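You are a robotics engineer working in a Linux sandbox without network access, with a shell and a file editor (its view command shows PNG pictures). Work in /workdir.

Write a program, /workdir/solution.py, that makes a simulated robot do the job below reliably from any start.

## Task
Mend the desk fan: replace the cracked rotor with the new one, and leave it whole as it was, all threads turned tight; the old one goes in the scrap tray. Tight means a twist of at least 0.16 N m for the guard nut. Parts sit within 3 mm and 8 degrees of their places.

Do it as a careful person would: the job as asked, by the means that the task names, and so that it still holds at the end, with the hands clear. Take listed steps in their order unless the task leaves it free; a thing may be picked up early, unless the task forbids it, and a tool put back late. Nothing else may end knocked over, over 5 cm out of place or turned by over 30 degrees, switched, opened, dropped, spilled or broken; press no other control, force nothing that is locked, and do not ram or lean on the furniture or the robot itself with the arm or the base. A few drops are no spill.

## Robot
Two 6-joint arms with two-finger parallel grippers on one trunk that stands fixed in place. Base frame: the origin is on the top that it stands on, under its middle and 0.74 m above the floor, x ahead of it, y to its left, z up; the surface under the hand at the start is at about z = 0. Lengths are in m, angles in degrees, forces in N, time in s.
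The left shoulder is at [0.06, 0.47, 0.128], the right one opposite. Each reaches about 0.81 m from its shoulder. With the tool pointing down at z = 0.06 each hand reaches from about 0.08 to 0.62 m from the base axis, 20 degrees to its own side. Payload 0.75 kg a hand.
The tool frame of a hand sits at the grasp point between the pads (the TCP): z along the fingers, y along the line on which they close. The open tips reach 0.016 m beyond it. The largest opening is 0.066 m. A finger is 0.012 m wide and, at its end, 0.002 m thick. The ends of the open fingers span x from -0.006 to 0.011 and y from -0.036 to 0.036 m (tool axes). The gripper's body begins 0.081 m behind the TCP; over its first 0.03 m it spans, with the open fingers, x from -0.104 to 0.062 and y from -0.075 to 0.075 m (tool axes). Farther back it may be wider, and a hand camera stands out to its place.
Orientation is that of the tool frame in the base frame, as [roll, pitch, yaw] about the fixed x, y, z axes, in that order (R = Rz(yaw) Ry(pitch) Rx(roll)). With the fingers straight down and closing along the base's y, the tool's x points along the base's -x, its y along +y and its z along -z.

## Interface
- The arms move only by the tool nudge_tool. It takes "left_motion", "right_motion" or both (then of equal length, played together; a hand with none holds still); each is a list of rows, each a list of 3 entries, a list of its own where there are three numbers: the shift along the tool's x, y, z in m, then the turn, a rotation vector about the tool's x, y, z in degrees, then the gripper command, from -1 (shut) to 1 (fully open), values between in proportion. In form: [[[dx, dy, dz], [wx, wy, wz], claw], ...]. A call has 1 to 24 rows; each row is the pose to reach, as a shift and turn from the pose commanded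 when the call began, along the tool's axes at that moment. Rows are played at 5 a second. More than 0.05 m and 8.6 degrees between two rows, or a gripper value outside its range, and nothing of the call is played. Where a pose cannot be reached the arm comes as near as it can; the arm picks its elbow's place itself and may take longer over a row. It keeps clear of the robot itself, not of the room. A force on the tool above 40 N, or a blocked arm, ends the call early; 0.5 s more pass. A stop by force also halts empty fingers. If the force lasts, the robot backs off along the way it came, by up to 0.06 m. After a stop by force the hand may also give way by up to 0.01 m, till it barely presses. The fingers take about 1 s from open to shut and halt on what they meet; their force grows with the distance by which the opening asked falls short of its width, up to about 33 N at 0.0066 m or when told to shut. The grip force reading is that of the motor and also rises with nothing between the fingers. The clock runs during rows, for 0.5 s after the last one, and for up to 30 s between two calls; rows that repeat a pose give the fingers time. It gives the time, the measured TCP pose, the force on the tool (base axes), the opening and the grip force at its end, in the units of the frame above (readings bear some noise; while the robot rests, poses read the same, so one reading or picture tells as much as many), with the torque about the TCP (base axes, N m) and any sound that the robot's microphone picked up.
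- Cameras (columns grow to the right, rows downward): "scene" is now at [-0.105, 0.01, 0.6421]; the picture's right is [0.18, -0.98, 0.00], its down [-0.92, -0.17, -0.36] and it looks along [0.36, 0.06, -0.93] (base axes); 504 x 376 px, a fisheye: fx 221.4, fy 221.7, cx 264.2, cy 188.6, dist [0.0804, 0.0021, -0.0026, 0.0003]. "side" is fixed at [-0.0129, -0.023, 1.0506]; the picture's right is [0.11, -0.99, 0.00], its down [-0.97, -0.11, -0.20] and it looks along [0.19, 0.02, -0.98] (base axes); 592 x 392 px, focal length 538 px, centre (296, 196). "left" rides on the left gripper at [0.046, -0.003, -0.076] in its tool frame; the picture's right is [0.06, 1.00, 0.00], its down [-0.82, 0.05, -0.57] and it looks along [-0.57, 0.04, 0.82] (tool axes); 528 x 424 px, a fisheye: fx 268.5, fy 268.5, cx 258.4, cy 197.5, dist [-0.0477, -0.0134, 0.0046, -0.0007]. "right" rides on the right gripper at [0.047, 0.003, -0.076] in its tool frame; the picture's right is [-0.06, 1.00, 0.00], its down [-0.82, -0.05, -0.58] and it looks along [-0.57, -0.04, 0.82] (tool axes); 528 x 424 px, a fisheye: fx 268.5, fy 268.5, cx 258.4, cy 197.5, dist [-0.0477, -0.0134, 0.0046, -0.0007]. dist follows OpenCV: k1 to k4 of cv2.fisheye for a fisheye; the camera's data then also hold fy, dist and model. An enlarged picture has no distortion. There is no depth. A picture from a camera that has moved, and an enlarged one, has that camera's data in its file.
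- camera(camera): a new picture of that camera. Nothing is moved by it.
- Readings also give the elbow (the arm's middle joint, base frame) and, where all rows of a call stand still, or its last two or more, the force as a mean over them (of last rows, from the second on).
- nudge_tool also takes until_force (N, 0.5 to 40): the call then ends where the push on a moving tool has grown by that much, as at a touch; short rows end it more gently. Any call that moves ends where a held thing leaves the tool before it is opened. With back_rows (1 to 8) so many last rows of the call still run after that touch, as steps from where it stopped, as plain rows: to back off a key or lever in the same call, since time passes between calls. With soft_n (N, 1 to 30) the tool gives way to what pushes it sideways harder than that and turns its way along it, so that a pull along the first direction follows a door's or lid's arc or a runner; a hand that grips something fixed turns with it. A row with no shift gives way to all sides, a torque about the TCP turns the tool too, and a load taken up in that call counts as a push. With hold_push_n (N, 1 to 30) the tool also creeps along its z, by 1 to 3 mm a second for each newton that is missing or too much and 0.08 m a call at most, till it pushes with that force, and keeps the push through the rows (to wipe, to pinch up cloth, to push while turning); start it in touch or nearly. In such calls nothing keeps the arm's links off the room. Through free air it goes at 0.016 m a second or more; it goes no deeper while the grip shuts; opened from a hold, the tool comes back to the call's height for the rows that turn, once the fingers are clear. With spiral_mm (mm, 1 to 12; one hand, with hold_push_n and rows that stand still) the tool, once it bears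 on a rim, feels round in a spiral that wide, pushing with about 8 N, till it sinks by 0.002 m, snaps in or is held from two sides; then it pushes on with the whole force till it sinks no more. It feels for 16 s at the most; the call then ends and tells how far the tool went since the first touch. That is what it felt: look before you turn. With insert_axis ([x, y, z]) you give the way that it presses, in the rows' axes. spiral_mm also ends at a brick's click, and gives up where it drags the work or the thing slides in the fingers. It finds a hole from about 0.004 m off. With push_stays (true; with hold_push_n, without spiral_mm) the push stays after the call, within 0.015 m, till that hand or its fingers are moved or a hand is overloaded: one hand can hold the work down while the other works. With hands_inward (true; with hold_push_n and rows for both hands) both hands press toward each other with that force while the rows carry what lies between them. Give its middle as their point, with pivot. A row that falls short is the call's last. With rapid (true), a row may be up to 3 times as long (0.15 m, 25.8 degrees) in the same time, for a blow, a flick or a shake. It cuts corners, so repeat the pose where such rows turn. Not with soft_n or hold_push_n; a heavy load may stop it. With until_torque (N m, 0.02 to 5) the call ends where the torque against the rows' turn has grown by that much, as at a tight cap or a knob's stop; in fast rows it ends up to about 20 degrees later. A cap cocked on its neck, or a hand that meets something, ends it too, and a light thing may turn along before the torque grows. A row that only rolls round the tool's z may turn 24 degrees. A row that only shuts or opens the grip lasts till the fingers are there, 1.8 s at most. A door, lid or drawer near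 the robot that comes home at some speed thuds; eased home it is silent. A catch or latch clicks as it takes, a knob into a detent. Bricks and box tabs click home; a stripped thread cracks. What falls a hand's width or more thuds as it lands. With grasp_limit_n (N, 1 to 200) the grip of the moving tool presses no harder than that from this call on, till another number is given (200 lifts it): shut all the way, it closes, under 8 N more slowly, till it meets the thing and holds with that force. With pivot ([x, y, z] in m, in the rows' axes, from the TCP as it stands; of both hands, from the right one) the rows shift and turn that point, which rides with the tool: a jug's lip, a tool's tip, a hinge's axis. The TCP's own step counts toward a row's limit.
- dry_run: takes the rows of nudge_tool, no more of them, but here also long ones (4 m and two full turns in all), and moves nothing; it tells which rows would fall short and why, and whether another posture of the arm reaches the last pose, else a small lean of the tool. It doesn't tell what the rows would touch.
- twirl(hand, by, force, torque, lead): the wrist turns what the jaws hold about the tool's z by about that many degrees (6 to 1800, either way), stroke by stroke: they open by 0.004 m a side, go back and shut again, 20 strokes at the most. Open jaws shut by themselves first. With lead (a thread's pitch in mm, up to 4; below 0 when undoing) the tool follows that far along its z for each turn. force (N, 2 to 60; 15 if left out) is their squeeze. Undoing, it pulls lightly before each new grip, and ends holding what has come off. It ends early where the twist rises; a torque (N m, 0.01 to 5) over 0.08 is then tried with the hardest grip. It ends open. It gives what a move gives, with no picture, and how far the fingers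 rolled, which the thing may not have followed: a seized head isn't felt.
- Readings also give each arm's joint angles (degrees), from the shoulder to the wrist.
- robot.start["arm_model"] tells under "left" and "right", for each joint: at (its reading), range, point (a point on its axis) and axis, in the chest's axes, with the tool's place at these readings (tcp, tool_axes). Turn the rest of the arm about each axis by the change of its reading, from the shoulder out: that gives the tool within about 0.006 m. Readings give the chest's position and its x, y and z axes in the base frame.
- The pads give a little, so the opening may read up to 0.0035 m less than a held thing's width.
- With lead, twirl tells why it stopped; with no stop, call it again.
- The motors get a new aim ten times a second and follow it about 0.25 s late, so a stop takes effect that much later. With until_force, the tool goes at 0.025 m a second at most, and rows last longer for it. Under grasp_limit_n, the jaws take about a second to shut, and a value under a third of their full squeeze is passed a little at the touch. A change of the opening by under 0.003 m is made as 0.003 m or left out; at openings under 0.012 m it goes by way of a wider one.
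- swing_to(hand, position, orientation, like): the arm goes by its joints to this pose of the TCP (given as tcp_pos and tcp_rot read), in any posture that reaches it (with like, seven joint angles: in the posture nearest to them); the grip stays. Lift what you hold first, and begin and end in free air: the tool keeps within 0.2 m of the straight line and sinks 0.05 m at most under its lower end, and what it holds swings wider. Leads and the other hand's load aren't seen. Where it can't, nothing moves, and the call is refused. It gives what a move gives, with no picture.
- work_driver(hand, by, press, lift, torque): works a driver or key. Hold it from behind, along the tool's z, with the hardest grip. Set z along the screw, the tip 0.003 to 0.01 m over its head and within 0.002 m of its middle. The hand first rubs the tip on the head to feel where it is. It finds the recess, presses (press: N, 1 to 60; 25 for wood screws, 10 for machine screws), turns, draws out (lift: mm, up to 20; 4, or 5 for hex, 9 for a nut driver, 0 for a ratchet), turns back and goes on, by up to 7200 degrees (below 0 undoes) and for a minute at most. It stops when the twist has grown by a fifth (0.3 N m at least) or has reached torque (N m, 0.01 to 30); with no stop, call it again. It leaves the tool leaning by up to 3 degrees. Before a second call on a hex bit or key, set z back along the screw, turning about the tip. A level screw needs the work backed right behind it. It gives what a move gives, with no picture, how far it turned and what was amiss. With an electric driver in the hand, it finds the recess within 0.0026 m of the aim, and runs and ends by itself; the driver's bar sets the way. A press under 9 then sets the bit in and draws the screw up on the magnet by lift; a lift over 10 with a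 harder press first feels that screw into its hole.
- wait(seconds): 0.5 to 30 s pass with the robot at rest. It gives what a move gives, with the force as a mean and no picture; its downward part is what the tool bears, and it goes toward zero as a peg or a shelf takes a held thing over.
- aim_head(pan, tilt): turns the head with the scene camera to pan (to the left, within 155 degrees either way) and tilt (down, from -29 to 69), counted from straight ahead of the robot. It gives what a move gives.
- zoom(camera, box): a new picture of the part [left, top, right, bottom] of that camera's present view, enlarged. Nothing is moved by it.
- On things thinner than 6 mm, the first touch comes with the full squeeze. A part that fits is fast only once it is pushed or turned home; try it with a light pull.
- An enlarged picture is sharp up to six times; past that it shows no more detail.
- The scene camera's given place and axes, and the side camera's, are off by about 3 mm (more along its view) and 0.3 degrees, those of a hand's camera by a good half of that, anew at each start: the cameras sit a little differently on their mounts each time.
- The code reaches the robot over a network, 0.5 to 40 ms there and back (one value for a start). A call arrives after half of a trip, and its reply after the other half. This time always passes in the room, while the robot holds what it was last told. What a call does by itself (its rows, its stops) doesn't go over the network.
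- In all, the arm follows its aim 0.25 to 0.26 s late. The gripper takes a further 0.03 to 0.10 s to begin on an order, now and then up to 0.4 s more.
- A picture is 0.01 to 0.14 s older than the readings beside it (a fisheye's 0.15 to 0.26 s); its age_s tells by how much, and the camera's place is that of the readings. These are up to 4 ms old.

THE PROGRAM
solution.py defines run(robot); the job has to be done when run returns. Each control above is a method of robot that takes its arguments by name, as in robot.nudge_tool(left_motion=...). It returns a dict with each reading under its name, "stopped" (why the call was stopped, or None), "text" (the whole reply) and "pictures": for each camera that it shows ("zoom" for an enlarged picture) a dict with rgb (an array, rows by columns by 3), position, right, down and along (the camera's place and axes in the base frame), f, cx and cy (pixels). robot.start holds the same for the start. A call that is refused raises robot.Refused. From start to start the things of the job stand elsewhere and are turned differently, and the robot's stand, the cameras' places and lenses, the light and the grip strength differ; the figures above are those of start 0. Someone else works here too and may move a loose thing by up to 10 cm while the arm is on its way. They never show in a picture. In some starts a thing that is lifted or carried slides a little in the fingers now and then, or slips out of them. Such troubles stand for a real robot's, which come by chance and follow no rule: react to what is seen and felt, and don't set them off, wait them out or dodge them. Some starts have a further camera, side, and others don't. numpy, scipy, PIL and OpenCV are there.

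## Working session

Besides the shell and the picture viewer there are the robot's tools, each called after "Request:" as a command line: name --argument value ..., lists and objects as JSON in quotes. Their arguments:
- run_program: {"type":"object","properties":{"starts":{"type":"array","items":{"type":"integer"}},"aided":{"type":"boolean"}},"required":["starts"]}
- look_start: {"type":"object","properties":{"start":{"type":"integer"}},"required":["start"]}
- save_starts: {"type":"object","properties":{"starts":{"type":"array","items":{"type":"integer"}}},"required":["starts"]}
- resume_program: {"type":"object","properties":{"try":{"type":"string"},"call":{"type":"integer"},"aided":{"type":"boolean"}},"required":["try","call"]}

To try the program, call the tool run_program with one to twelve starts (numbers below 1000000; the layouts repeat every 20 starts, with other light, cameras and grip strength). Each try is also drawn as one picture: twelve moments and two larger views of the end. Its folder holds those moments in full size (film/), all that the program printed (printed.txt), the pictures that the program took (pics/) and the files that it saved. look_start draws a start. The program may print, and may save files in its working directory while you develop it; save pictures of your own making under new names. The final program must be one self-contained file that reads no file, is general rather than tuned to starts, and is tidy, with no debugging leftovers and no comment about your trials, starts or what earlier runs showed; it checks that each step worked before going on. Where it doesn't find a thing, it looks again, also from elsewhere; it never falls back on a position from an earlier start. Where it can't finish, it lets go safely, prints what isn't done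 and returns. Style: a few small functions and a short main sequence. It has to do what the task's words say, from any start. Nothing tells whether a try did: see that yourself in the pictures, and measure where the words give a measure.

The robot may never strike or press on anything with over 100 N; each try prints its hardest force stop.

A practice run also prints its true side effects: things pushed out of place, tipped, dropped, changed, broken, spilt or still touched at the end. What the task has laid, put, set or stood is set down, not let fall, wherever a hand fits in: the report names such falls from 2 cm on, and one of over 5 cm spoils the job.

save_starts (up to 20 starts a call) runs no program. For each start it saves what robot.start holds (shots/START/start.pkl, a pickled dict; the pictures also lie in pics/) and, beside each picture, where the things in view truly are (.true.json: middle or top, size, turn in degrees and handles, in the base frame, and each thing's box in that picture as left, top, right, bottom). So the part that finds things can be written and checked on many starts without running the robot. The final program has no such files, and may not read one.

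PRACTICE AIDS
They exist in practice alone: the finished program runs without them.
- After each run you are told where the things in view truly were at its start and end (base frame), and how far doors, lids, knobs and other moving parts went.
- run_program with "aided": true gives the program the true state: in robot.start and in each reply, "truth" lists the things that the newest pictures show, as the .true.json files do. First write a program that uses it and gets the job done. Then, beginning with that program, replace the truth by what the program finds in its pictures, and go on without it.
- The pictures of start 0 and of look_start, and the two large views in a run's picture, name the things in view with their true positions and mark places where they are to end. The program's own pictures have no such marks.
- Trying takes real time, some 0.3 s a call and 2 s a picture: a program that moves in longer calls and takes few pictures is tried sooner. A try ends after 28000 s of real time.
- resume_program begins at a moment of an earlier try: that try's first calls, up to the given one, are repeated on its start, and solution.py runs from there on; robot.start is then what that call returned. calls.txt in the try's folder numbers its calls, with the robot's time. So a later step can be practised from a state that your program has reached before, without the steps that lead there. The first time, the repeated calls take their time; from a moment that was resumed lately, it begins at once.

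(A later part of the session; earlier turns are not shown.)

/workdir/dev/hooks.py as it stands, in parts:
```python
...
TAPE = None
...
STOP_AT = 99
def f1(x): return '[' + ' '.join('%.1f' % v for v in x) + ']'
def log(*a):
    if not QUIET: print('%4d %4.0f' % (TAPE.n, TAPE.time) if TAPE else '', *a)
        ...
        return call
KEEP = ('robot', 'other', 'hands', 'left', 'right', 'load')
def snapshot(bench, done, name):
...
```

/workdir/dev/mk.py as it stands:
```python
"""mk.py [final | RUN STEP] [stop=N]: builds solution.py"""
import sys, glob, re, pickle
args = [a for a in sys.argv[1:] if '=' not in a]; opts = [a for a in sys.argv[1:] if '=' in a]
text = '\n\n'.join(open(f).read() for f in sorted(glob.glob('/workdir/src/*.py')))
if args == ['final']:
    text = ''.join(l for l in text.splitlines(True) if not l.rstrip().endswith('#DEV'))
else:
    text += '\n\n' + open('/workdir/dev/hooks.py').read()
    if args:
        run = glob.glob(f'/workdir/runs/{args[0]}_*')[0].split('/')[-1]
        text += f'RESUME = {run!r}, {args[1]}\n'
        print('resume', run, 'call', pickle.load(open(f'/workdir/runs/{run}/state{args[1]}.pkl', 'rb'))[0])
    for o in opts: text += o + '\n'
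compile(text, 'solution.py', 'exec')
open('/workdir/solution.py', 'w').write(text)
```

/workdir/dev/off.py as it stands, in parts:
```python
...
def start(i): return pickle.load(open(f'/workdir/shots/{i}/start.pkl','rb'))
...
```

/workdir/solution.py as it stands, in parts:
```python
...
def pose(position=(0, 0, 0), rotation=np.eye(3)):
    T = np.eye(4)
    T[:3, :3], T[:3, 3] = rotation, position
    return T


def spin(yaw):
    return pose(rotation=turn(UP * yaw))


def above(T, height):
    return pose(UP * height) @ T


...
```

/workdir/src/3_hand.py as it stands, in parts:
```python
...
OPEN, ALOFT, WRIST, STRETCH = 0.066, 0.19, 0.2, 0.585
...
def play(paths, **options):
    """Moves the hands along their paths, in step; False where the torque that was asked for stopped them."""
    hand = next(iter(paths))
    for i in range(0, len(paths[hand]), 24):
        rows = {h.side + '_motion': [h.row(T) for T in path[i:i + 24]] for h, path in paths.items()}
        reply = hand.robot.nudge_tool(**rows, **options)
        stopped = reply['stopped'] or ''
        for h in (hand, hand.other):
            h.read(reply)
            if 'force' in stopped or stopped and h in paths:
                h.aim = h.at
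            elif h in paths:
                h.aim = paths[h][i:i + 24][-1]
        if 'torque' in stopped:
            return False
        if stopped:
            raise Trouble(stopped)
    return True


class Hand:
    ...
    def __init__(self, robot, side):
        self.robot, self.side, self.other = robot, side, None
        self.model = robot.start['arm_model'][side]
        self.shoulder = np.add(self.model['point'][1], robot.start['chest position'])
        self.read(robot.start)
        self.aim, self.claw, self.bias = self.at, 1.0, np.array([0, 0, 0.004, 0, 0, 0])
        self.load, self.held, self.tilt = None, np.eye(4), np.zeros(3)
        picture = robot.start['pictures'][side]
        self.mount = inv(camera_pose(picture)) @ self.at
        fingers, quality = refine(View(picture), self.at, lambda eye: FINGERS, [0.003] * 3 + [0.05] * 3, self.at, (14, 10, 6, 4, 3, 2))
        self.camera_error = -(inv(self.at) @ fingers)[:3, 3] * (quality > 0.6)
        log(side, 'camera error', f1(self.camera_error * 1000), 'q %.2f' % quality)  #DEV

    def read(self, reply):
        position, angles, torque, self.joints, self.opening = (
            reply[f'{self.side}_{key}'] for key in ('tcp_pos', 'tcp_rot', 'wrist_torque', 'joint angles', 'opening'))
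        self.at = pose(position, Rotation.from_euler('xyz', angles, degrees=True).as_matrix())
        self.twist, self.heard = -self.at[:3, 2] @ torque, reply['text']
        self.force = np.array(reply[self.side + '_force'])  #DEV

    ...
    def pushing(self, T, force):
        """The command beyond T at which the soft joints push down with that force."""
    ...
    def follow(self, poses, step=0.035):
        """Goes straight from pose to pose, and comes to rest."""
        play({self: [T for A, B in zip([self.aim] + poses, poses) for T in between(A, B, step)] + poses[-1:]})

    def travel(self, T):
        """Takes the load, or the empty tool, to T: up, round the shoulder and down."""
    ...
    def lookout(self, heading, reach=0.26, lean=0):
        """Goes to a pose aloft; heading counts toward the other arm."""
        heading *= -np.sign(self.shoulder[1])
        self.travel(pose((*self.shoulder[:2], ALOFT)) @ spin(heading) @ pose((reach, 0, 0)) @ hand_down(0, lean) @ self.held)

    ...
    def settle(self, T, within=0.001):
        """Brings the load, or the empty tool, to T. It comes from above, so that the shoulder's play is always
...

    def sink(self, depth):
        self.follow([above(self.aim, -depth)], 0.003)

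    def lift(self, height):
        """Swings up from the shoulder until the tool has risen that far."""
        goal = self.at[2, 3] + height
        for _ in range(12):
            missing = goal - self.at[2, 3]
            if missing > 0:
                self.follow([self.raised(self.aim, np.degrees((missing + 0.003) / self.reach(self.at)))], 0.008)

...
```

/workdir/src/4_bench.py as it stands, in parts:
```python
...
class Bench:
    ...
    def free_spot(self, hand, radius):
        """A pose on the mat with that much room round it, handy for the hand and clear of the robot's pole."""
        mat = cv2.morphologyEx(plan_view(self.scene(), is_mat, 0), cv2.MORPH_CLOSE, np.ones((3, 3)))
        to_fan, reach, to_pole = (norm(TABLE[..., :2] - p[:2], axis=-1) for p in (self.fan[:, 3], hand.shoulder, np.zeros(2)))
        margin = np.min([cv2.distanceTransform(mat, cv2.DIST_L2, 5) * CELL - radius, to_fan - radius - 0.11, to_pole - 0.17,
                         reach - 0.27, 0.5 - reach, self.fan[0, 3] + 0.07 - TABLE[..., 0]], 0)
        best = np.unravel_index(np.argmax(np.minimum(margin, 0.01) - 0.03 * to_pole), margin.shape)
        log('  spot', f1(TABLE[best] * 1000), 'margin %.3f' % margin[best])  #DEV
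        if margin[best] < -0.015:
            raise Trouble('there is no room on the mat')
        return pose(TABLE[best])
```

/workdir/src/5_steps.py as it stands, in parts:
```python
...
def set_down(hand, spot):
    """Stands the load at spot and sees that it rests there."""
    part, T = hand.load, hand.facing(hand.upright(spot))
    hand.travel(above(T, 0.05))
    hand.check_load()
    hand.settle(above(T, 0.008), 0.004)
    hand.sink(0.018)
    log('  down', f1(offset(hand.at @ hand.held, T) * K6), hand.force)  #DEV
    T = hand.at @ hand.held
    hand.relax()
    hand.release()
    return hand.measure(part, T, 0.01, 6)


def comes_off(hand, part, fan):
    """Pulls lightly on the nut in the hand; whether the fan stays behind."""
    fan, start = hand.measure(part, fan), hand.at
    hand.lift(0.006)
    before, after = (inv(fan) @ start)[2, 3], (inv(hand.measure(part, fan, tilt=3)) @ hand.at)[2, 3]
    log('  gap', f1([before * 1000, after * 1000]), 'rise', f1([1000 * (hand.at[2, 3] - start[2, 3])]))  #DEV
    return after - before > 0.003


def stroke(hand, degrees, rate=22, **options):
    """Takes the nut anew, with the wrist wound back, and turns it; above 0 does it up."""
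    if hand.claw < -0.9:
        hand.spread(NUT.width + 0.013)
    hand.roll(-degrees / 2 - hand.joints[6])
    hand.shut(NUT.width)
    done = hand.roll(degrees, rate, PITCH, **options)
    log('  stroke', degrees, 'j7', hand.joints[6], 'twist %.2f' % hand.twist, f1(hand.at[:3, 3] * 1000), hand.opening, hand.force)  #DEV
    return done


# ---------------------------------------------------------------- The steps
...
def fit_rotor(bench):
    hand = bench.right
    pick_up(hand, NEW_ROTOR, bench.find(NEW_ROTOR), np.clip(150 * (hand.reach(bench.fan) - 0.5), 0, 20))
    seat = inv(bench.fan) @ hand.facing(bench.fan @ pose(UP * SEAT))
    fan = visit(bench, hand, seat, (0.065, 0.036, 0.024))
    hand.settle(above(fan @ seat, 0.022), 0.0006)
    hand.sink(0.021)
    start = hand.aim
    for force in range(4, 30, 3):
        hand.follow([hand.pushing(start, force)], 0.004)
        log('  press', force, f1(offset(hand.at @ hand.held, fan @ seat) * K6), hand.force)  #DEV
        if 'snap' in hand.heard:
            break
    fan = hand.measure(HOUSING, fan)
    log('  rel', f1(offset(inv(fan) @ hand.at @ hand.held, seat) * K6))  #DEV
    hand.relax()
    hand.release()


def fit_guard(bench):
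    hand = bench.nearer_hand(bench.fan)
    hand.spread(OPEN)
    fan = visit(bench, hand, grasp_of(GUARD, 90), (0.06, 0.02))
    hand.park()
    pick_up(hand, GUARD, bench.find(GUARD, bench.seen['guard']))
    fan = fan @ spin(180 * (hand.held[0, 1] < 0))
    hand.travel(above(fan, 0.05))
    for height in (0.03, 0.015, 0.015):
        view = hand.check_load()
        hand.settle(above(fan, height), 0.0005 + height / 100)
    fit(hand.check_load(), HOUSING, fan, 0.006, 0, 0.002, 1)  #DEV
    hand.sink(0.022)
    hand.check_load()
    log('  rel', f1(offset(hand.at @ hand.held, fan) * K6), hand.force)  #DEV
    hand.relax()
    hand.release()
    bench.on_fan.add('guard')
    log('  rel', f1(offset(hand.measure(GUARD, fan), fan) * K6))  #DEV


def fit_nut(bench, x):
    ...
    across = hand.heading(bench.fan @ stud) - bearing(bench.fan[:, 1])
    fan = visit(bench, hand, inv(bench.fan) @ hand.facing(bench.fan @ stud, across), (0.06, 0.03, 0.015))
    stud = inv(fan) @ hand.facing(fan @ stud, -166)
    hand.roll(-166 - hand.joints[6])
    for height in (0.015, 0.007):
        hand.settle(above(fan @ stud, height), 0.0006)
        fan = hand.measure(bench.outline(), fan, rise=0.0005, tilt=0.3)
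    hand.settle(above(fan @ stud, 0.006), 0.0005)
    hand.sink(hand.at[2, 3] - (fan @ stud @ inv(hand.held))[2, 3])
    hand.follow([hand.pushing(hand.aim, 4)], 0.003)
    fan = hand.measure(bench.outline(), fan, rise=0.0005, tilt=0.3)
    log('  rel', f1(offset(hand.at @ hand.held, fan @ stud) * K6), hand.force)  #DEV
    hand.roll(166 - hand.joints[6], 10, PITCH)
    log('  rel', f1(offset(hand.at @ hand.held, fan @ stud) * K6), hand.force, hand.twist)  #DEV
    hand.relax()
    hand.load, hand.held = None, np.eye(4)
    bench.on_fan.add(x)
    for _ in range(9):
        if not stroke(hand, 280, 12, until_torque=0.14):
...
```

```bash
cd /workdir && cut -c1-260 runs/031_start1/printed.txt | head -70
```

```text
   0    0 left camera error [-0.4 1.3 -1.4] q 0.98
   0    0 right camera error [1.5 -0.7 1.1] q 0.84
   0    0 ==== step 0 taking the right nut off
   5   11   fit fan S q 0.86 n 316 d [23.4 -8.8 -0.7 0.2 0.1 -37.2] sd [0.5 0.1 0.7 0.2 0.2 0.1] at [293.4 1.2 98.3] y-127 t0.2 TRUE [292.0 1.0 53.0] y-127.0 t0
   7   16   spot [147.0 -104.0 0.0] margin 0.010
  11   24   fit fan r q 0.90 n 202 d [-11.4 5.8 -0.7 0.4 1.1 3.5] sd [0.2 0.1 0.5 0.4 0.3 0.1] at [282.0 6.9 98.3] y-124 t1.2 TRUE [292.0 1.0 53.0] y-127.0 t0
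  14   31   settle 3 [0.2 0.7 -1.1 -0.2 0.1 0.0] bias [0.0 1.4 -6.2 -0.7 0.6 0.1]
  15   31   fit fan r q 0.80 n 143 d [1.4 0.1 0.4 0.3 0.2 -0.5] sd [0.2 0.1 0.3 0.4 0.6 0.2] at [283.4 7.1 98.7] y-124 t1.5 TRUE [292.0 1.0 53.0] y-127.0 t0
  16   34   settle 1 [0.1 -0.6 -0.6 0.0 0.0 -0.3] bias [0.1 1.0 -6.7 -0.7 0.6 -0.1]
  17   34   fit fan r q 0.82 n 111 d [1.0 -0.6 0.3 0.7 0.1 -0.1] sd [0.2 0.1 0.8 0.5 0.7 0.2] at [284.4 6.5 99.0] y-124 t2.0 TRUE [292.0 1.0 53.0] y-127.0 t0
  17   34   tilt right [1.9 -0.7 0.0] fan read - scene [-9.0 5.3 -0.0 1.4 1.4 2.9]
  19   38   settle 2 [-0.5 -0.3 1.6 0.1 -0.2 0.1] bias [0.4 1.3 -5.1 -0.6 0.3 0.0]
  22   43   stroke -285 j7 -141.5 twist -0.04 [235.8 -68.5 118.6] 0.024 [-0.6 -2.2  3.9]
  26   52   stroke -285 j7 -142.0 twist -0.05 [235.4 -68.6 118.0] 0.0248 [1.4 1.1 2.7]
  30   61   stroke -285 j7 -141.7 twist -0.02 [235.7 -68.6 118.1] 0.024 [-2.3 -5.   0.4]
  34   70   stroke -285 j7 -141.7 twist -0.03 [236.6 -69.1 118.7] 0.0244 [-3.  -7.8 -1.7]
  38   79   stroke -285 j7 -141.7 twist -0.02 [237.0 -69.0 119.1] 0.024 [-4.7 -9.3 -0.1]
  42   87   stroke -285 j7 -142.1 twist -0.10 [237.0 -68.4 119.5] 0.024 [1.5 1.4 1.1]
  46   96   stroke -285 j7 -141.7 twist -0.04 [236.4 -68.5 119.6] 0.0248 [2.4 4.  5.8]
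  50  106   stroke -336 j7 -168.0 twist 0.01 [235.6 -67.6 120.8] 0.024 [0.9 3.3 1.5]
  51  106   fit nut r q 1.00 n 22 d [0.9 0.7 0.2 -0.0 0.0 0.0] sd [0.3 0.3 0.5 0.1 0.1 0.1] at [235.5 -66.9 104.8] y-124 t1.9 TRUE [238.0 -70.0 113.0] y33.0 t2
  51  106   fit fan r q 0.88 n 81 d [-14.1 9.5 -0.1 -0.4 -0.2 0.1] sd [0.4 0.4 0.6 0.7 0.9 4.0] at [270.3 16.0 98.9] y-124 t1.7 TRUE [279.0 10.0 53.0] y-117.0 t0
  54  108   fit nut r q 1.00 n 22 d [0.1 -0.0 0.0 -0.0 0.0 0.0] sd [0.3 0.3 0.5 0.1 0.1 0.1] at [235.7 -66.9 113.2] y-124 t2.4 TRUE [238.0 -70.0 121.0] y33.0 t2
  54  108   fit fan r q 0.88 n 86 d [1.7 -0.6 0.3 -0.4 -0.6 -0.0] sd [0.8 0.4 1.0 1.1 1.7 4.0] at [272.0 15.3 99.2] y-124 t0.9 TRUE [279.0 10.0 53.0] y-117.0 t0
  54  108   gap [22.7 30.4] rise [8.3]
  58  117   fit nut r q 1.00 n 22 d [0.0 0.2 -0.0 -0.0 0.0 0.0] sd [0.2 0.4 0.5 0.1 0.1 0.1] at [152.8 -102.4 56.5] y79 t2.1 TRUE [156.0 -104.0 65.0] y-123.0 t2
  60  121   settle 2 [-0.4 -1.0 0.2 -0.1 0.1 0.0] bias [-2.9 -1.3 -5.9 -0.8 0.6 0.1]
  61  123   down [0.7 0.9 0.2 0.4 -0.2 -0.1] [-1.2 -5.5 33.8]
  66  128   fit nut r q 1.00 n 45 d [-0.6 0.1 -0.2 -0.0 -0.0 -0.0] sd [0.1 0.3 0.6 0.1 0.1 0.1] at [147.1 -103.0 -0.0] y79 t2.1 TRUE [149.0 -104.0 8.0] y-122.0 t0
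  66  128 ==== step 1 taking the left nut off
  72  137   fit fan S q 0.85 n 280 d [26.0 -1.4 -0.8 0.1 0.2 -27.3] sd [0.4 0.1 0.7 0.2 0.2 0.2] at [281.0 10.1 98.2] y-117 t0.2 TRUE [279.0 10.0 53.0] y-117.0 t0
  74  141   spot [27.0 178.0 0.0] margin 0.010
  77  146   fit fan l q 0.86 n 176 d [-4.9 -6.4 5.5 -2.2 1.3 2.5] sd [0.1 0.2 0.4 0.3 0.5 0.1] at [276.1 3.6 104.5] y-115 t2.5 TRUE [279.0 10.0 53.0] y-117.0 t0
  80  153   settle 3 [1.2 -0.7 0.4 -0.0 -0.1 -0.2] bias [-0.3 -0.2 -4.6 0.6 0.5 0.1]
  81  153   fit fan l q 0.85 n 144 d [1.2 1.7 -0.6 0.1 0.3 0.4] sd [0.2 0.1 0.3 0.3 0.5 0.1] at [277.2 5.3 104.0] y-114 t2.6 TRUE [279.0 10.0 53.0] y-117.0 t0
  87  166   settle 5 [-1.2 0.4 -0.9 0.1 0.2 -0.1] bias [-0.4 -0.7 -3.6 0.3 0.4 -0.1]
  88  166   fit fan l q 0.80 n 110 d [0.6 1.2 -2.0 0.5 0.7 0.3] sd [0.2 0.1 0.4 0.4 0.6 0.2] at [277.8 6.6 102.0] y-114 t2.8 TRUE [279.0 10.0 53.0] y-117.0 t0
  88  166   tilt left [-2.8 -0.1 0.0] fan read - scene [-3.2 -3.5 3.0 -1.6 2.3 3.2]
  90  171   settle 2 [-0.6 -0.7 1.1 -0.1 -0.1 0.1] bias [0.1 -1.1 -3.6 0.3 0.3 0.1]
  93  177   !! nudge_tool ['left hand out of reach, approached as far as the arm can: row 12 (row 12: joint 6 at its end (1 is at the shoulder); short by 0.001 m and 5.0 degrees)']
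  93  177   stroke -285 j7 174.6 twist -0.09 [316.9 89.1 117.5] 0.0244 [ 0.2 -1.1  3.9]
  95  179   !! nudge_tool ['left hand out of reach, approached as far as the arm can: row 1 (row 1: joint 6 at its end (1 is at the shoulder); short by 0.0 m and 16.0 degrees)']
  97  180   !! nudge_tool ['left hand out of reach, approached as far as the arm can: row 1 (row 1: joint 6 at its end (1 is at the shoulder); short by 0.001 m and 22.0 degrees)']
  97  180   stroke -285 j7 175.2 twist -0.08 [317.1 89.2 117.5] 0.024 [-2.3  2.7  0.9]
  99  182   !! nudge_tool ['left hand out of reach, approached as far as the arm can: row 1 (row 1: joint 6 at its end (1 is at the shoulder); short by 0.001 m and 16.0 degrees)']
 101  184   !! nudge_tool ['left hand out of reach, approached as far as the arm can: row 1 (row 1: joint 6 at its end (1 is at the shoulder); short by 0.001 m and 22.0 degrees)']
 101  184   stroke -285 j7 175.4 twist -0.08 [317.6 89.3 117.2] 0.024 [-2.5  0.7  1.9]
 103  186   !! nudge_tool ['left hand out of reach, approached as far as the arm can: row 1 (row 1: joint 6 at its end (1 is at the shoulder); short by 0.001 m and 16.0 degrees)']
 105  188   !! nudge_tool ['left hand out of reach, approached as far as the arm can: row 1 (row 1: joint 6 at its end (1 is at the shoulder); short by 0.001 m and 22.0 degrees)']
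 105  188   stroke -285 j7 175.4 twist 0.04 [318.8 90.3 117.0] 0.024 [-1.9  1.2  0.5]
 107  190   !! nudge_tool ['left hand out of reach, approached as far as the arm can: row 1 (row 1: joint 6 at its end (1 is at the shoulder); short by 0.001 m and 16.0 degrees)']
 109  192   !! nudge_tool ['left hand out of reach, approached as far as the arm can: row 1 (row 1: joint 6 at its end (1 is at the shoulder); short by 0.002 m and 22.0 degrees)']
 109  192   stroke -285 j7 175.4 twist -0.01 [319.7 90.6 117.2] 0.024 [-1.1 -1.5  1.9]
 111  194   !! nudge_tool ['left hand out of reach, approached as far as the arm can: row 1 (row 1: joint 6 at its end (1 is at the shoulder); short by 0.001 m and 16.0 degrees)']
 113  196   !! nudge_tool ['left hand out of reach, approached as far as the arm can: row 1 (row 1: joint 6 at its end (1 is at the shoulder); short by 0.001 m and 22.0 degrees)']
 113  196   stroke -285 j7 175.4 twist -0.04 [321.7 92.0 117.2] 0.024 [-1.2 -2.4  3.9]
 115  198   !! nudge_tool ['left hand out of reach, approached as far as the arm can: row 1 (row 1: joint 6 at its end (1 is at the shoulder); short by 0.001 m and 16.0 degrees)']
 117  205   !! nudge_tool ['left hand out of reach, approached as far as the arm can: row 1 (row 1: joint 6 at its end (1 is at the shoulder); short by 0.001 m and 22.0 degrees)']
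 117  205   stroke -285 j7 175.6 twist 0.08 [324.0 93.8 116.5] 0.0264 [-2.5  1.1  0.6]
 119  206   !! nudge_tool ['left hand out of reach, approached as far as the arm can: row 1 (row 1: joint 6 at its end (1 is at the shoulder); short by 0.001 m and 7.0 degrees)']
 121  209   !! nudge_tool ['left hand out of reach, approached as far as the arm can: row 1 (row 1: joint 6 at its end (1 is at the shoulder); short by 0.001 m and 21.0 degrees)']
 121  209   stroke -336 j7 175.3 twist -0.04 [324.2 94.3 116.7] 0.0244 [-4.5  4.1  0. ]
 122  209   fit nut l q 1.00 n 26 d [9.9 2.4 -3.9 -0.0 0.0 0.0] sd [0.3 0.2 0.5 0.1 0.1 0.1] at [324.0 92.2 100.6] y-114 t2.9 TRUE [327.0 94.0 107.0] y136.0 t1
 122  209   fit fan l q 0.79 n 42 d [-1.3 7.9 4.5 -0.2 0.4 -3.1] sd [0.5 0.4 1.2 0.9 0.8 0.7] at [276.5 14.5 106.4] y-117 t3.2 TRUE [276.0 19.0 54.0] y-124.0 t1
 125  211   fit nut l q 1.00 n 26 d [0.3 -0.2 0.0 0.0 -0.0 -0.0] sd [0.3 0.2 0.5 0.1 0.1 0.1] at [324.8 97.5 110.4] y-114 t4.5 TRUE [328.0 100.0 116.0] y135.0 t4
 125  211   fit fan l q 0.69 n 50 d [3.2 3.8 2.3 3.1 0.9 -1.1] sd [0.7 0.4 2.0 0.8 1.4 0.6] at [279.7 18.2 108.7] y-118 t3.9 TRUE [279.0 28.0 57.0] y-122.0 t4
 125  211   gap [15.3 18.9] rise [9.8]
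 127  218   !! nudge_tool ['stopped in row 24 (left hand): the force on the tool passed its limit at 49 N (the readings are from after the stop); the commanded pose is now the measured one']
Traceback (most recent call last):
  File "solution.py", line 957, in run
```

View /workdir/runs/031_start1/film.png

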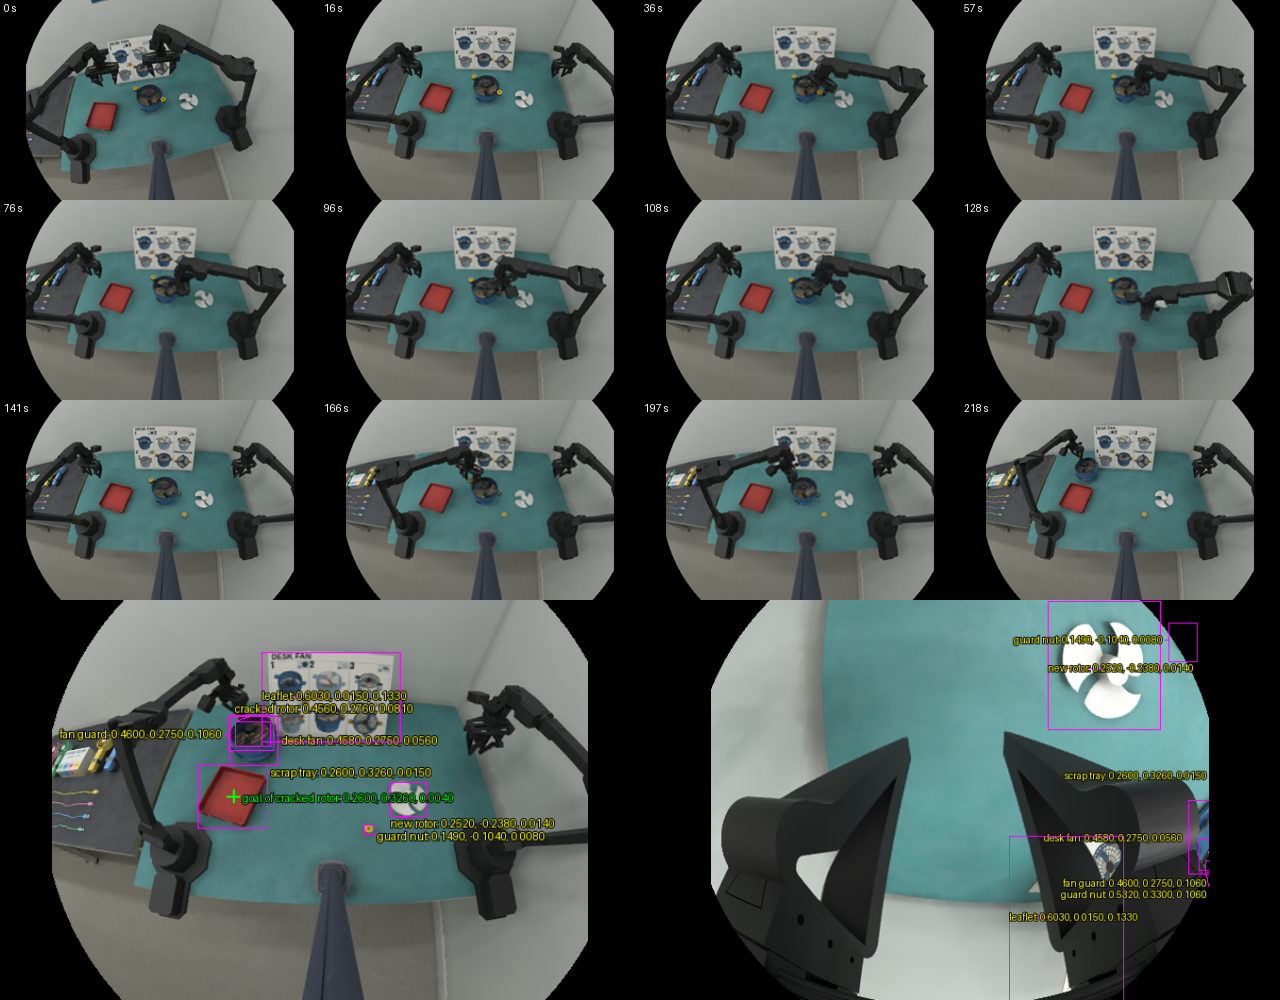

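```bash
cd /workdir
python3 - <<'E'
p='/workdir/src/3_hand.py'; s=open(p).read()
s=s.replace('''        stopped = reply['stopped'] or ''
''','''        stopped = reply['stopped'] or 'out of reach' * ('out of reach' in reply['text'])
''')
s=s.replace('''        self.twist, self.heard = -self.at[:3, 2] @ torque, reply['text']
''','''        self.wound = self.inward * self.joints[6]
        self.twist, self.heard = -self.at[:3, 2] @ torque, reply['text']
''')
s=s.replace('''        self.read(robot.start)
        self.aim, self.claw, self.bias = self.at, 1.0, np.array([0, 0, 0.004, 0, 0, 0])''','''        self.inward = -np.sign(self.shoulder[1])
        self.read(robot.start)
        self.aim, self.claw, self.bias = self.at, 1.0, np.zeros(6)''')
s=s.replace('''        heading *= -np.sign(self.shoulder[1])
        self.travel(pose((*self.shoulder[:2], ALOFT)) @ spin(heading) @''','''        self.travel(pose((*self.shoulder[:2], ALOFT)) @ spin(self.inward * heading) @''')
s=s.replace('''    def sink(self, depth):
        self.follow([above(self.aim, -depth)], 0.003)
''','''    def touch_down(self, free):
        """Sinks through that much free air, then by small steps until the tool no longer follows."""
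        self.follow([above(self.aim, -free)], 0.003)
        for _ in range(10):
            height = self.at[2, 3]
            self.follow([above(self.aim, -0.003)])
            log('    sink', f1([1000 * (height - self.at[2, 3])]), self.force)  #DEV
            if height - self.at[2, 3] < 0.001:
                return
''')
open(p,'w').write(s)
p='/workdir/src/5_steps.py'; s=open(p).read()
s=s.replace('hand.joints[6]','hand.wound')
s=s.replace('''    hand.settle(above(T, 0.008), 0.004)
    hand.sink(0.018)''','''    hand.settle(above(T, 0.012), 0.004)
    hand.touch_down(0.003)''')
s=s.replace('''    hand.lift(0.006)
    before''','''    hand.lift(0.008)
    before''').replace("    return after - before > 0.003","    return after - before > 0.65 * (hand.at[2, 3] - start[2, 3])")
s=s.replace("    hand.sink(0.021)\n","    hand.touch_down(0.012)\n").replace("    hand.sink(0.022)\n","    hand.touch_down(0.006)\n")
s=s.replace('''    hand.sink(hand.at[2, 3] - (fan @ stud @ inv(hand.held))[2, 3])
    hand.follow([hand.pushing(hand.aim, 4)], 0.003)
''','''    hand.touch_down(0.002)
    hand.follow([hand.pushing(hand.aim, 2)], 0.003)
''')
s=s.replace('''    return done

''','''    watch(hand)  #DEV
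    return done

''')
open(p,'w').write(s)
p='/workdir/src/4_bench.py'; s=open(p).read()
s=s.replace("to_pole - 0.17","to_pole - 0.18").replace("- 0.03 * to_pole)","- 0.02 * (to_pole + to_fan))")
open(p,'w').write(s)
p='/workdir/dev/hooks.py'; s=open(p).read()
s=s.replace("KEEP = (",'''WATCH = False
def watch(hand):
    if WATCH:
        TAPE.camera(camera=hand.side)
        log('    true', [(t['name'][-3:], t['centre'], t['yaw'], t['tilt']) for t in TAPE.truth if 'centre' in t and t['name'] in ('desk fan', 'guard nut') and norm(np.array(t['centre']) - hand.at[:3, 3]) < (.05 if 'nut' in t['name'] else 1)])
KEEP = (''')
open(p,'w').write(s)
E
python3 dev/mk.py WATCH=True
```

```text
(no output)
```

Request:
run_program --starts '[1,0,5,19]' --aided true

```text
start 1: the program ran to its end; ended at 373 s after 233 calls; force stops 1, the hardest at 40 N; side effects: df body is still touched; df worn is still touched; picture: runs/032_start1/film.png
truly, at the start (base frame, m): desk fan middle [0.292, 0.001, 0.053], turned -127.0 degrees; fan guard middle [0.292, 0.001, 0.104], turned -127.0 degrees; new rotor middle [0.252, -0.238, 0.014], turned -105.0 degrees; guard nut middle [0.346, 0.073, 0.106], turned -127.0 degrees; guard nut middle [0.237, -0.07, 0.106], turned -127.0 degrees; cracked rotor middle [0.289, 0.001, 0.078], turned -127.0 degrees; scrap tray top [0.26, 0.326, 0.004], turned -105.0 degrees; scrap tray middle [0.26, 0.326, 0.015], turned -105.0 degrees; leaflet middle [0.596, 0.017, 0.133], turned -92.0 degrees
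truly, at the end (base frame, m): desk fan middle [0.28, -0.002, 0.053], turned -126.0 degrees; fan guard middle [0.038, 0.188, 0.009], turned 169.0 degrees; new rotor middle [0.252, -0.238, 0.014], turned -105.0 degrees; guard nut middle [0.148, 0.128, 0.008], turned -150.0 degrees; guard nut middle [0.155, -0.114, 0.008], turned -125.0 degrees; cracked rotor middle [0.281, -0.011, 0.105], turned -121.0 degrees; scrap tray top [0.26, 0.326, 0.004], turned -105.0 degrees; leaflet middle [0.596, 0.017, 0.133], turned -92.0 degrees; scrap tray middle [0.26, 0.326, 0.015], turned -105.0 degrees
0.2] at [276.4 -2.5 68.7] y-131 t2.4 TRUE [278.0 0.0 78.0] y-124.0 t0
 218  360   settle 5 [-0.4 -0.2 -3.8 0.2 -0.0 -0.3] bias [-2.2 1.2 -16.0 1.8 1.0 -0.2]
 220  362   pull 8 [0.0 -0.1 0.2 0.0 -0.0 -0.1] [ 4.6 -3.3  8.8] | [2.4 -0.2 7.6 0.6 -0.3 -0.4] [ -3.1 -12.2  19. ]
 221  363   pull 11 [-0.2 -0.1 0.2 0.1 -0.1 0.1] [-1.8 11.6 -1.6] | [2.3 -0.2 7.6 0.6 -0.1 -0.4] [-2.4 -9.8 28.1]
 222  364   pull 14 [-0.5 -0.1 0.5 0.2 -0.3 -0.0] [-4.6 11.6 -5.9] | [2.1 0.0 7.5 0.6 0.0 -0.5] [ -3.6 -16.7  28.8]
 223  365   pull 17 [-0.7 -0.3 0.5 0.2 -0.3 -0.1] [ -5.1  12.8 -10.6] | [1.9 -0.1 7.3 0.5 0.0 -0.5] [ -3.7 -15.3  34.7]
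 224  366   pull 20 [-0.9 -0.4 0.7 0.2 -0.3 -0.2] [ -9.4  18.6 -17.1] | [1.7 0.0 6.5 0.3 0.1 -0.5] [ -6.6 -18.2  33.7]
 225  367   pull 23 [-1.0 -0.5 0.9 0.2 -0.3 -0.3] [ -3.3  10.6 -15.7] | [1.7 0.0 6.3 0.3 0.1 -0.5] [ -3.5 -15.9  35.7]
 226  368   pull 26 [-1.9 -1.1 1.5 0.1 -0.5 -1.0] [ -8.7  15.4 -20. ] | [1.1 0.4 5.9 0.3 0.2 -0.5] [ -4.2 -14.5  34.5]
 227  369   !! nudge_tool ['heard: pop']
 227  369   pull 29 [0.3 -11.5 24.7 -3.3 -0.9 0.3] [ 1.2 -0.3 -6.4] | [2.6 -0.6 3.2 -0.0 0.4 -0.7] [ -2.5 -12.   34.9]
 230  373   !! nudge_tool ['stopped in row 3 (left hand): the force on the tool passed its limit at 40 N (the readings are from after the stop) (hand on the other arm); the commanded pose is now the measured one']
Traceback (most recent call last):
  File "solution.py", line 971, in run
    _run(TAPE)
    ~~~~^^^^^^
  File "solution.py", line 879, in run
    step(bench, *details)
    ~~~~^^^^^^^^^^^^^^^^^
  File "solution.py", line 784, in scrap_rotor
    pull_rotor(bench)
    ~~~~~~~~~~^^^^^^^
  File "solution.py", line 775, in pull_rotor
    puller.lift(0.02)
    ~~~~~~~~~~~^^^^^^
  File "solution.py", line 506, in lift
    self.follow([self.raised(self.aim, np.degrees((missing + 0.003) / self.reach(self.at)))], 0.008)
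    ~~~~~~~~~~~^^^^^^^^^^^^^^^^^^^^^^^^^^^^^^^^^^^^^^^^^^^^^^^^^^^^^^^^^^^^^^^^^^^^^^^^^^^^^^^^^^^^^
  File "solution.py", line 458, in follow
    play({self: [T for A, B in zip([self.aim] + poses, poses) for T in between(A, B, step)] + poses[-1:]})
    ~~~~^^^^^^^^^^^^^^^^^^^^^^^^^^^^^^^^^^^^^^^^^^^^^^^^^^^^^^^^^^^^^^^^^^^^^^^^^^^^^^^^^^^^^^^^^^^^^^^^^^
  File "solution.py", line 381, in play
    raise Trouble(stopped)
<run_path>.Trouble: stopped in row 3 (left hand): the force on the tool passed its limit at 40 N (the readings are from after the stop) (hand on the other arm); the commanded pose is now the measured one

start 0: the program ran to its end; ended at 255 s after 160 calls; force stops 0; side effects: none; picture: runs/032_start0/film.png
truly, at the start (base frame, m): desk fan middle [0.182, -0.021, 0.053], turned -96.0 degrees; fan guard middle [0.182, -0.021, 0.104], turned -96.0 degrees; new rotor middle [0.123, -0.294, 0.014], turned -73.0 degrees; guard nut middle [0.192, 0.068, 0.106], turned -96.0 degrees; guard nut middle [0.172, -0.111, 0.106], turned -96.0 degrees; cracked rotor middle [0.181, -0.023, 0.078], turned -96.0 degrees; scrap tray top [0.172, 0.269, 0.004], turned -82.0 degrees; leaflet middle [0.475, 0.102, 0.133], turned -76.0 degrees; scrap tray middle [0.172, 0.269, 0.015], turned -82.0 degrees
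truly, at the end (base frame, m): desk fan middle [0.178, -0.023, 0.053], turned -94.0 degrees; fan guard middle [0.178, -0.022, 0.104], turned -95.0 degrees; new rotor middle [0.123, -0.294, 0.014], turned -73.0 degrees; guard nut middle [0.034, 0.189, 0.008], turned -140.0 degrees; guard nut middle [0.088, -0.167, 0.008], turned -82.0 degrees; cracked rotor middle [0.177, -0.024, 0.078], turned -94.0 degrees; scrap tray top [0.172, 0.269, 0.004], turned -82.0 degrees; scrap tray middle [0.172, 0.269, 0.015], turned -82.0 degrees; leaflet middle [0.475, 0.102, 0.133], turned -76.0 degrees
.2] 0.0248 [ 0.7 -3.3  1. ]
 123  204     true [('fan', [0.178, -0.023, 0.053], -95.0, 0), ('nut', [0.185, 0.067, 0.111], 165.0, 0)]
 127  212   stroke -285 j7 -141.7 twist -0.03 [176.9 65.3 125.7] 0.024 [-2.5  5.5 -1.3]
 128  212     true [('fan', [0.178, -0.023, 0.053], -95.0, 0), ('nut', [0.185, 0.067, 0.112], 91.0, 0)]
 132  222   stroke -336 j7 -167.5 twist 0.01 [176.9 66.0 126.5] 0.0244 [-1.5  5.6 -0.8]
 133  222     true [('fan', [0.178, -0.023, 0.053], -94.0, 0), ('nut', [0.186, 0.067, 0.113], 65.0, 4)]
 134  222   fit nut l q 1.00 n 23 d [1.1 -0.3 2.1 0.0 0.0 -0.0] sd [0.3 0.3 0.6 0.1 0.1 0.1] at [176.4 64.0 112.8] y-98 t7.0 TRUE [186.0 67.0 113.0] y65.0 t4
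 134  222   fit fan l q 0.75 n 81 d [6.5 0.2 -0.3 0.0 -0.3 0.3] sd [0.4 0.4 0.8 0.9 0.8 4.0] at [167.9 -25.1 111.5] y-98 t6.8 TRUE [178.0 -23.0 53.0] y-94.0 t0
 137  224   fit nut l q 1.00 n 23 d [0.0 0.1 -0.0 0.0 -0.0 0.0] sd [0.3 0.3 0.6 0.1 0.1 0.1] at [176.6 63.6 124.1] y-98 t7.5 TRUE [185.0 67.0 124.0] y66.0 t2
 137  224   fit fan l q 0.75 n 88 d [-5.9 0.1 0.9 -0.1 -0.1 -0.7] sd [0.7 0.6 1.4 1.7 1.6 0.3] at [162.0 -25.0 112.4] y-98 t6.7 TRUE [178.0 -23.0 53.0] y-94.0 t0
 137  224   gap [21.6 32.5] rise [11.3]
 141  234   fit nut l q 1.00 n 22 d [0.1 -0.5 -0.9 -0.0 0.0 0.0] sd [0.3 0.4 0.6 0.1 0.1 0.1] at [24.4 189.0 53.7] y66 t6.4 TRUE [38.0 188.0 56.0] y-139.0 t3
 142  236   settle 1 [-1.6 2.2 2.8 0.3 0.1 0.3] bias [-0.6 1.4 -4.5 1.0 0.8 0.1]
 144  238     sink [0.1] [-0.4  3.4 29.4]
 144  238   down [1.8 -1.9 8.5 -0.2 -0.1 -0.3] [-0.4  3.4 29.4]
 149  242   fit nut l q 0.96 n 48 d [-4.8 -1.1 -2.2 0.0 -0.0 0.0] sd [0.2 0.3 0.6 0.1 0.1 0.1] at [20.9 187.0 6.3] y66 t7.0 TRUE [34.0 189.0 8.0] y-140.0 t0
 149  242 ==== step 2 taking the guard off
 155  252   fit fan S q 0.88 n 246 d [14.4 -6.7 4.3 -0.1 0.2 -4.6] sd [0.3 0.1 0.7 0.3 0.2 0.2] at [176.4 -20.7 103.3] y-95 t0.2 TRUE [178.0 -23.0 53.0] y-94.0 t0
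 157  254   spot [264.0 -224.0 0.0] margin -0.020
Traceback (most recent call last):
  File "solution.py", line 971, in run
    _run(TAPE)
    ~~~~^^^^^^
  File "solution.py", line 879, in run
    step(bench, *details)
    ~~~~^^^^^^^^^^^^^^^^^
  File "solution.py", line 741, in remove_guard
    hand.refuge = bench.seen['guard'] = above(bench.free_spot(hand, 0.11), GUARD.rest)
                                              ~~~~~~~~~~~~~~~^^^^^^^^^^^^
  File "solution.py", line 628, in free_spot
    raise Trouble('there is no room on the mat')
<run_path>.Trouble: there is no room on the mat

start 5: the program ran to its end; ended at 392 s after 242 calls; force stops 1, the hardest at 40 N; side effects: none; picture: runs/032_start5/film.png
truly, at the start (base frame, m): desk fan middle [0.368, -0.021, 0.053], turned -95.0 degrees; fan guard middle [0.368, -0.021, 0.104], turned -95.0 degrees; new rotor middle [0.352, -0.235, 0.014], turned -92.0 degrees; guard nut middle [0.376, 0.069, 0.106], turned -95.0 degrees; guard nut middle [0.361, -0.111, 0.106], turned -95.0 degrees; cracked rotor middle [0.366, -0.022, 0.078], turned -95.0 degrees; scrap tray top [0.219, 0.24, 0.004], turned -83.0 degrees; scrap tray middle [0.219, 0.24, 0.015], turned -83.0 degrees; leaflet middle [0.606, -0.013, 0.133], turned -94.0 degrees
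truly, at the end (base frame, m): desk fan middle [0.368, -0.023, 0.053], turned -91.0 degrees; fan guard middle [0.142, -0.133, 0.009], turned -12.0 degrees; new rotor middle [0.352, -0.235, 0.014], turned -92.0 degrees; guard nut middle [0.182, 0.061, 0.008], turned -120.0 degrees; guard nut middle [0.192, -0.011, 0.008], turned -68.0 degrees; cracked rotor middle [0.367, -0.025, 0.078], turned -91.0 degrees; scrap tray top [0.219, 0.24, 0.004], turned -83.0 degrees; leaflet middle [0.606, -0.013, 0.133], turned -94.0 degrees; scrap tray middle [0.219, 0.24, 0.015], turned -83.0 degrees
as [-1.3 -2.1 -5.2 -0.7 0.8 -0.1]
 182  307     sink [2.7] [1.6 2.4 5.9]
 183  308     sink [2.9] [0.3 2.8 5.7]
 184  309     sink [3.2] [0.5 2.8 5.9]
 185  310     sink [1.4] [ 0.1  1.9 15. ]
 186  311     sink [0.0] [-0.4  1.5 22.1]
 186  311   down [3.4 3.7 -1.6 0.8 -0.6 0.2] [-0.4  1.5 22.1]
 191  316   fit guard r q 0.93 n 152 d [0.7 -0.3 -0.1 -0.9 0.4 0.1] sd [0.2 0.1 0.1 0.2 0.2 0.1] at [142.0 -133.6 2.3] y-13 t0.3 TRUE [142.0 -133.0 9.0] y-12.0 t0
 191  316 ==== step 3 scrapping the cracked rotor
 209  339   fit fan l q 0.20 n 40 d [28.7 19.0 0.2 -0.0 0.0 -84.0] sd [8.9 2.2 3.9 1.0 1.0 4.0] at [402.2 30.5 99.2] y-174 t0.0 TRUE [368.0 -22.0 53.0] y-94.0 t0
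 218  352   fit fan r q 0.91 n 108 d [3.6 25.3 -1.9 0.6 -0.0 42.0] sd [0.6 0.5 0.7 0.3 0.3 4.0] at [371.1 -21.7 97.1] y-48 t0.6 TRUE [368.0 -22.0 53.0] y-94.0 t0
 222  359   fit scrap tray S q 0.81 n 80 d [2.8 1.8 -10.5 -0.1 0.5 6.9] sd [0.6 0.4 0.9 0.4 0.4 0.2] at [229.3 238.3 -10.5] y-83 t0.5 TRUE [219.0 240.0 15.0] y-83.0 t0
 226  368   fit fan r q 0.79 n 139 d [-0.7 1.6 -3.4 -0.7 -0.5 12.0] sd [1.0 0.6 0.5 0.3 0.4 4.0] at [370.3 -20.2 95.6] y-36 t0.4 TRUE [368.0 -22.0 53.0] y-94.0 t0
 230  377   settle 4 [-0.1 0.2 0.3 0.2 -0.0 -0.0] bias [-1.3 0.5 -6.5 -0.6 0.6 0.3]
 231  377   fit fan r q 0.71 n 86 d [0.3 0.2 1.0 -0.2 -0.1 0.0] sd [0.9 0.3 0.4 0.3 0.2 4.0] at [370.7 -20.0 96.7] y-36 t0.6 TRUE [368.0 -22.0 53.0] y-94.0 t0
 238  391   settle 5 [0.6 -0.9 -19.0 -0.2 -0.1 0.1] bias [6.6 -8.8 -16.0 -3.0 1.0 -0.2]
 239  392   !! nudge_tool ['stopped in row 1 (right hand): the force on the tool passed its limit at 40 N (the readings are from after the stop); the commanded pose is now the measured one']
Traceback (most recent call last):
  File "solution.py", line 971, in run
    _run(TAPE)
    ~~~~^^^^^^
  File "solution.py", line 879, in run
    step(bench, *details)
    ~~~~^^^^^^^^^^^^^^^^^
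  File "solution.py", line 784, in scrap_rotor
    pull_rotor(bench)
    ~~~~~~~~~~^^^^^^^
  File "solution.py", line 758, in pull_rotor
    holder.shut(0.004)
    ~~~~~~~~~~~^^^^^^^
  File "solution.py", line 521, in shut
    self.spread(0)
    ~~~~~~~~~~~^^^
  File "solution.py", line 518, in spread
    play({self: [self.aim] * 2})
    ~~~~^^^^^^^^^^^^^^^^^^^^^^^^
  File "solution.py", line 381, in play
    raise Trouble(stopped)
<run_path>.Trouble: stopped in row 1 (right hand): the force on the tool passed its limit at 40 N (the readings are from after the stop); the commanded pose is now the measured one

start 19: the program ran to its end; ended at 385 s after 243 calls; force stops 1, the hardest at 40 N; side effects: df body is still touched; df worn is still touched; picture: runs/032_start19/film.png
truly, at the start (base frame, m): desk fan middle [0.203, -0.065, 0.053], turned -51.0 degrees; fan guard middle [0.203, -0.065, 0.104], turned -51.0 degrees; new rotor middle [0.396, -0.297, 0.014], turned 161.0 degrees; guard nut middle [0.147, 0.005, 0.106], turned -51.0 degrees; guard nut middle [0.259, -0.135, 0.106], turned -51.0 degrees; cracked rotor middle [0.203, -0.068, 0.078], turned -51.0 degrees; scrap tray top [0.279, 0.252, 0.004], turned -107.0 degrees; leaflet middle [0.6, -0.002, 0.133], turned -90.0 degrees; scrap tray middle [0.279, 0.252, 0.015], turned -107.0 degrees
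truly, at the end (base frame, m): desk fan middle [0.207, -0.077, 0.055], turned -55.0 degrees; fan guard middle [0.248, -0.278, 0.009], turned -39.0 degrees; new rotor middle [0.396, -0.297, 0.014], turned 161.0 degrees; guard nut middle [0.17, 0.114, 0.008], turned -44.0 degrees; guard nut middle [0.07, -0.172, 0.008], turned -15.0 degrees; cracked rotor middle [0.214, -0.084, 0.099], turned -60.0 degrees; scrap tray top [0.279, 0.252, 0.004], turned -107.0 degrees; scrap tray middle [0.279, 0.252, 0.015], turned -107.0 degrees; leaflet middle [0.6, -0.002, 0.133], turned -90.0 degrees
8.0] y-54.0 t0
 228  370   settle 5 [0.5 -0.2 -3.8 -0.2 0.0 0.1] bias [-1.2 -0.5 -16.0 1.6 1.0 0.1]
 230  375   pull 8 [0.2 -0.1 0.3 -0.0 -0.2 -0.1] [ 1.1 -2.6  6.3] | [1.2 1.3 3.8 0.5 -0.4 -0.2] [ 3.1  0.1 25.1]
 231  376   pull 11 [0.3 -0.3 0.5 0.0 -0.3 -0.2] [-3.9 17.7 -8.5] | [1.0 1.3 3.7 0.5 -0.4 -0.2] [-1.7 -3.2 27.7]
 232  377   pull 14 [0.5 -0.3 0.9 -0.0 -0.5 -0.5] [ 0.1  5.2 -4.8] | [0.9 1.2 3.6 0.5 -0.4 -0.1] [-3.4 -5.8 30.9]
 233  378   pull 17 [0.5 -0.5 1.2 0.1 -0.7 -0.7] [ -2.   15.  -14.3] | [1.0 0.8 2.8 0.4 -0.5 0.0] [ 0.4 -2.9 35.7]
 234  379   pull 20 [0.4 -1.1 1.3 0.0 -0.8 -1.1] [ -4.2  14.5 -18. ] | [0.9 0.3 1.8 0.2 -0.7 0.0] [-0.3 -1.5 33.9]
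 235  380   !! nudge_tool ['heard: pop']
 235  380   pull 23 [2.0 -5.1 12.7 -1.4 -1.5 -1.1] [-1.3  6.1 -9.2] | [0.7 -1.3 -1.3 -0.4 -0.7 0.1] [-2.2 -2.7 32. ]
 236  381   pull 26 [2.9 -6.0 16.1 -1.7 -2.0 -1.2] [ -0.3   1.1 -10.8] | [0.8 -1.4 -1.7 -0.4 -0.7 0.0] [-2.5 -2.5 31.7]
 237  382   pull 29 [6.4 -7.2 20.0 -1.9 -2.7 -1.9] [  0.5   4.2 -16.2] | [1.7 -1.4 -2.0 -0.1 -1.0 0.3] [-1.8 -3.7 33. ]
 238  383   pull 32 [7.6 -8.1 21.3 -2.1 -3.0 -1.9] [  0.9  -3.1 -17. ] | [1.7 -1.4 -2.0 -0.1 -1.0 0.3] [-1.9 -4.8 33.7]
 240  385   !! nudge_tool ['stopped in row 3 (left hand): the force on the tool passed its limit at 40 N (the readings are from after the stop); the commanded pose is now the measured one']
Traceback (most recent call last):
  File "solution.py", line 971, in run
    _run(TAPE)
    ~~~~^^^^^^
  File "solution.py", line 879, in run
    step(bench, *details)
    ~~~~^^^^^^^^^^^^^^^^^
  File "solution.py", line 784, in scrap_rotor
    pull_rotor(bench)
    ~~~~~~~~~~^^^^^^^
  File "solution.py", line 775, in pull_rotor
    puller.lift(0.02)
    ~~~~~~~~~~~^^^^^^
  File "solution.py", line 506, in lift
    self.follow([self.raised(self.aim, np.degrees((missing + 0.003) / self.reach(self.at)))], 0.008)
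    ~~~~~~~~~~~^^^^^^^^^^^^^^^^^^^^^^^^^^^^^^^^^^^^^^^^^^^^^^^^^^^^^^^^^^^^^^^^^^^^^^^^^^^^^^^^^^^^^
  File "solution.py", line 458, in follow
    play({self: [T for A, B in zip([self.aim] + poses, poses) for T in between(A, B, step)] + poses[-1:]})
    ~~~~^^^^^^^^^^^^^^^^^^^^^^^^^^^^^^^^^^^^^^^^^^^^^^^^^^^^^^^^^^^^^^^^^^^^^^^^^^^^^^^^^^^^^^^^^^^^^^^^^^
  File "solution.py", line 381, in play
    raise Trouble(stopped)
<run_path>.Trouble: stopped in row 3 (left hand): the force on the tool passed its limit at 40 N (the readings are from after the stop); the commanded pose is now the measured one
```

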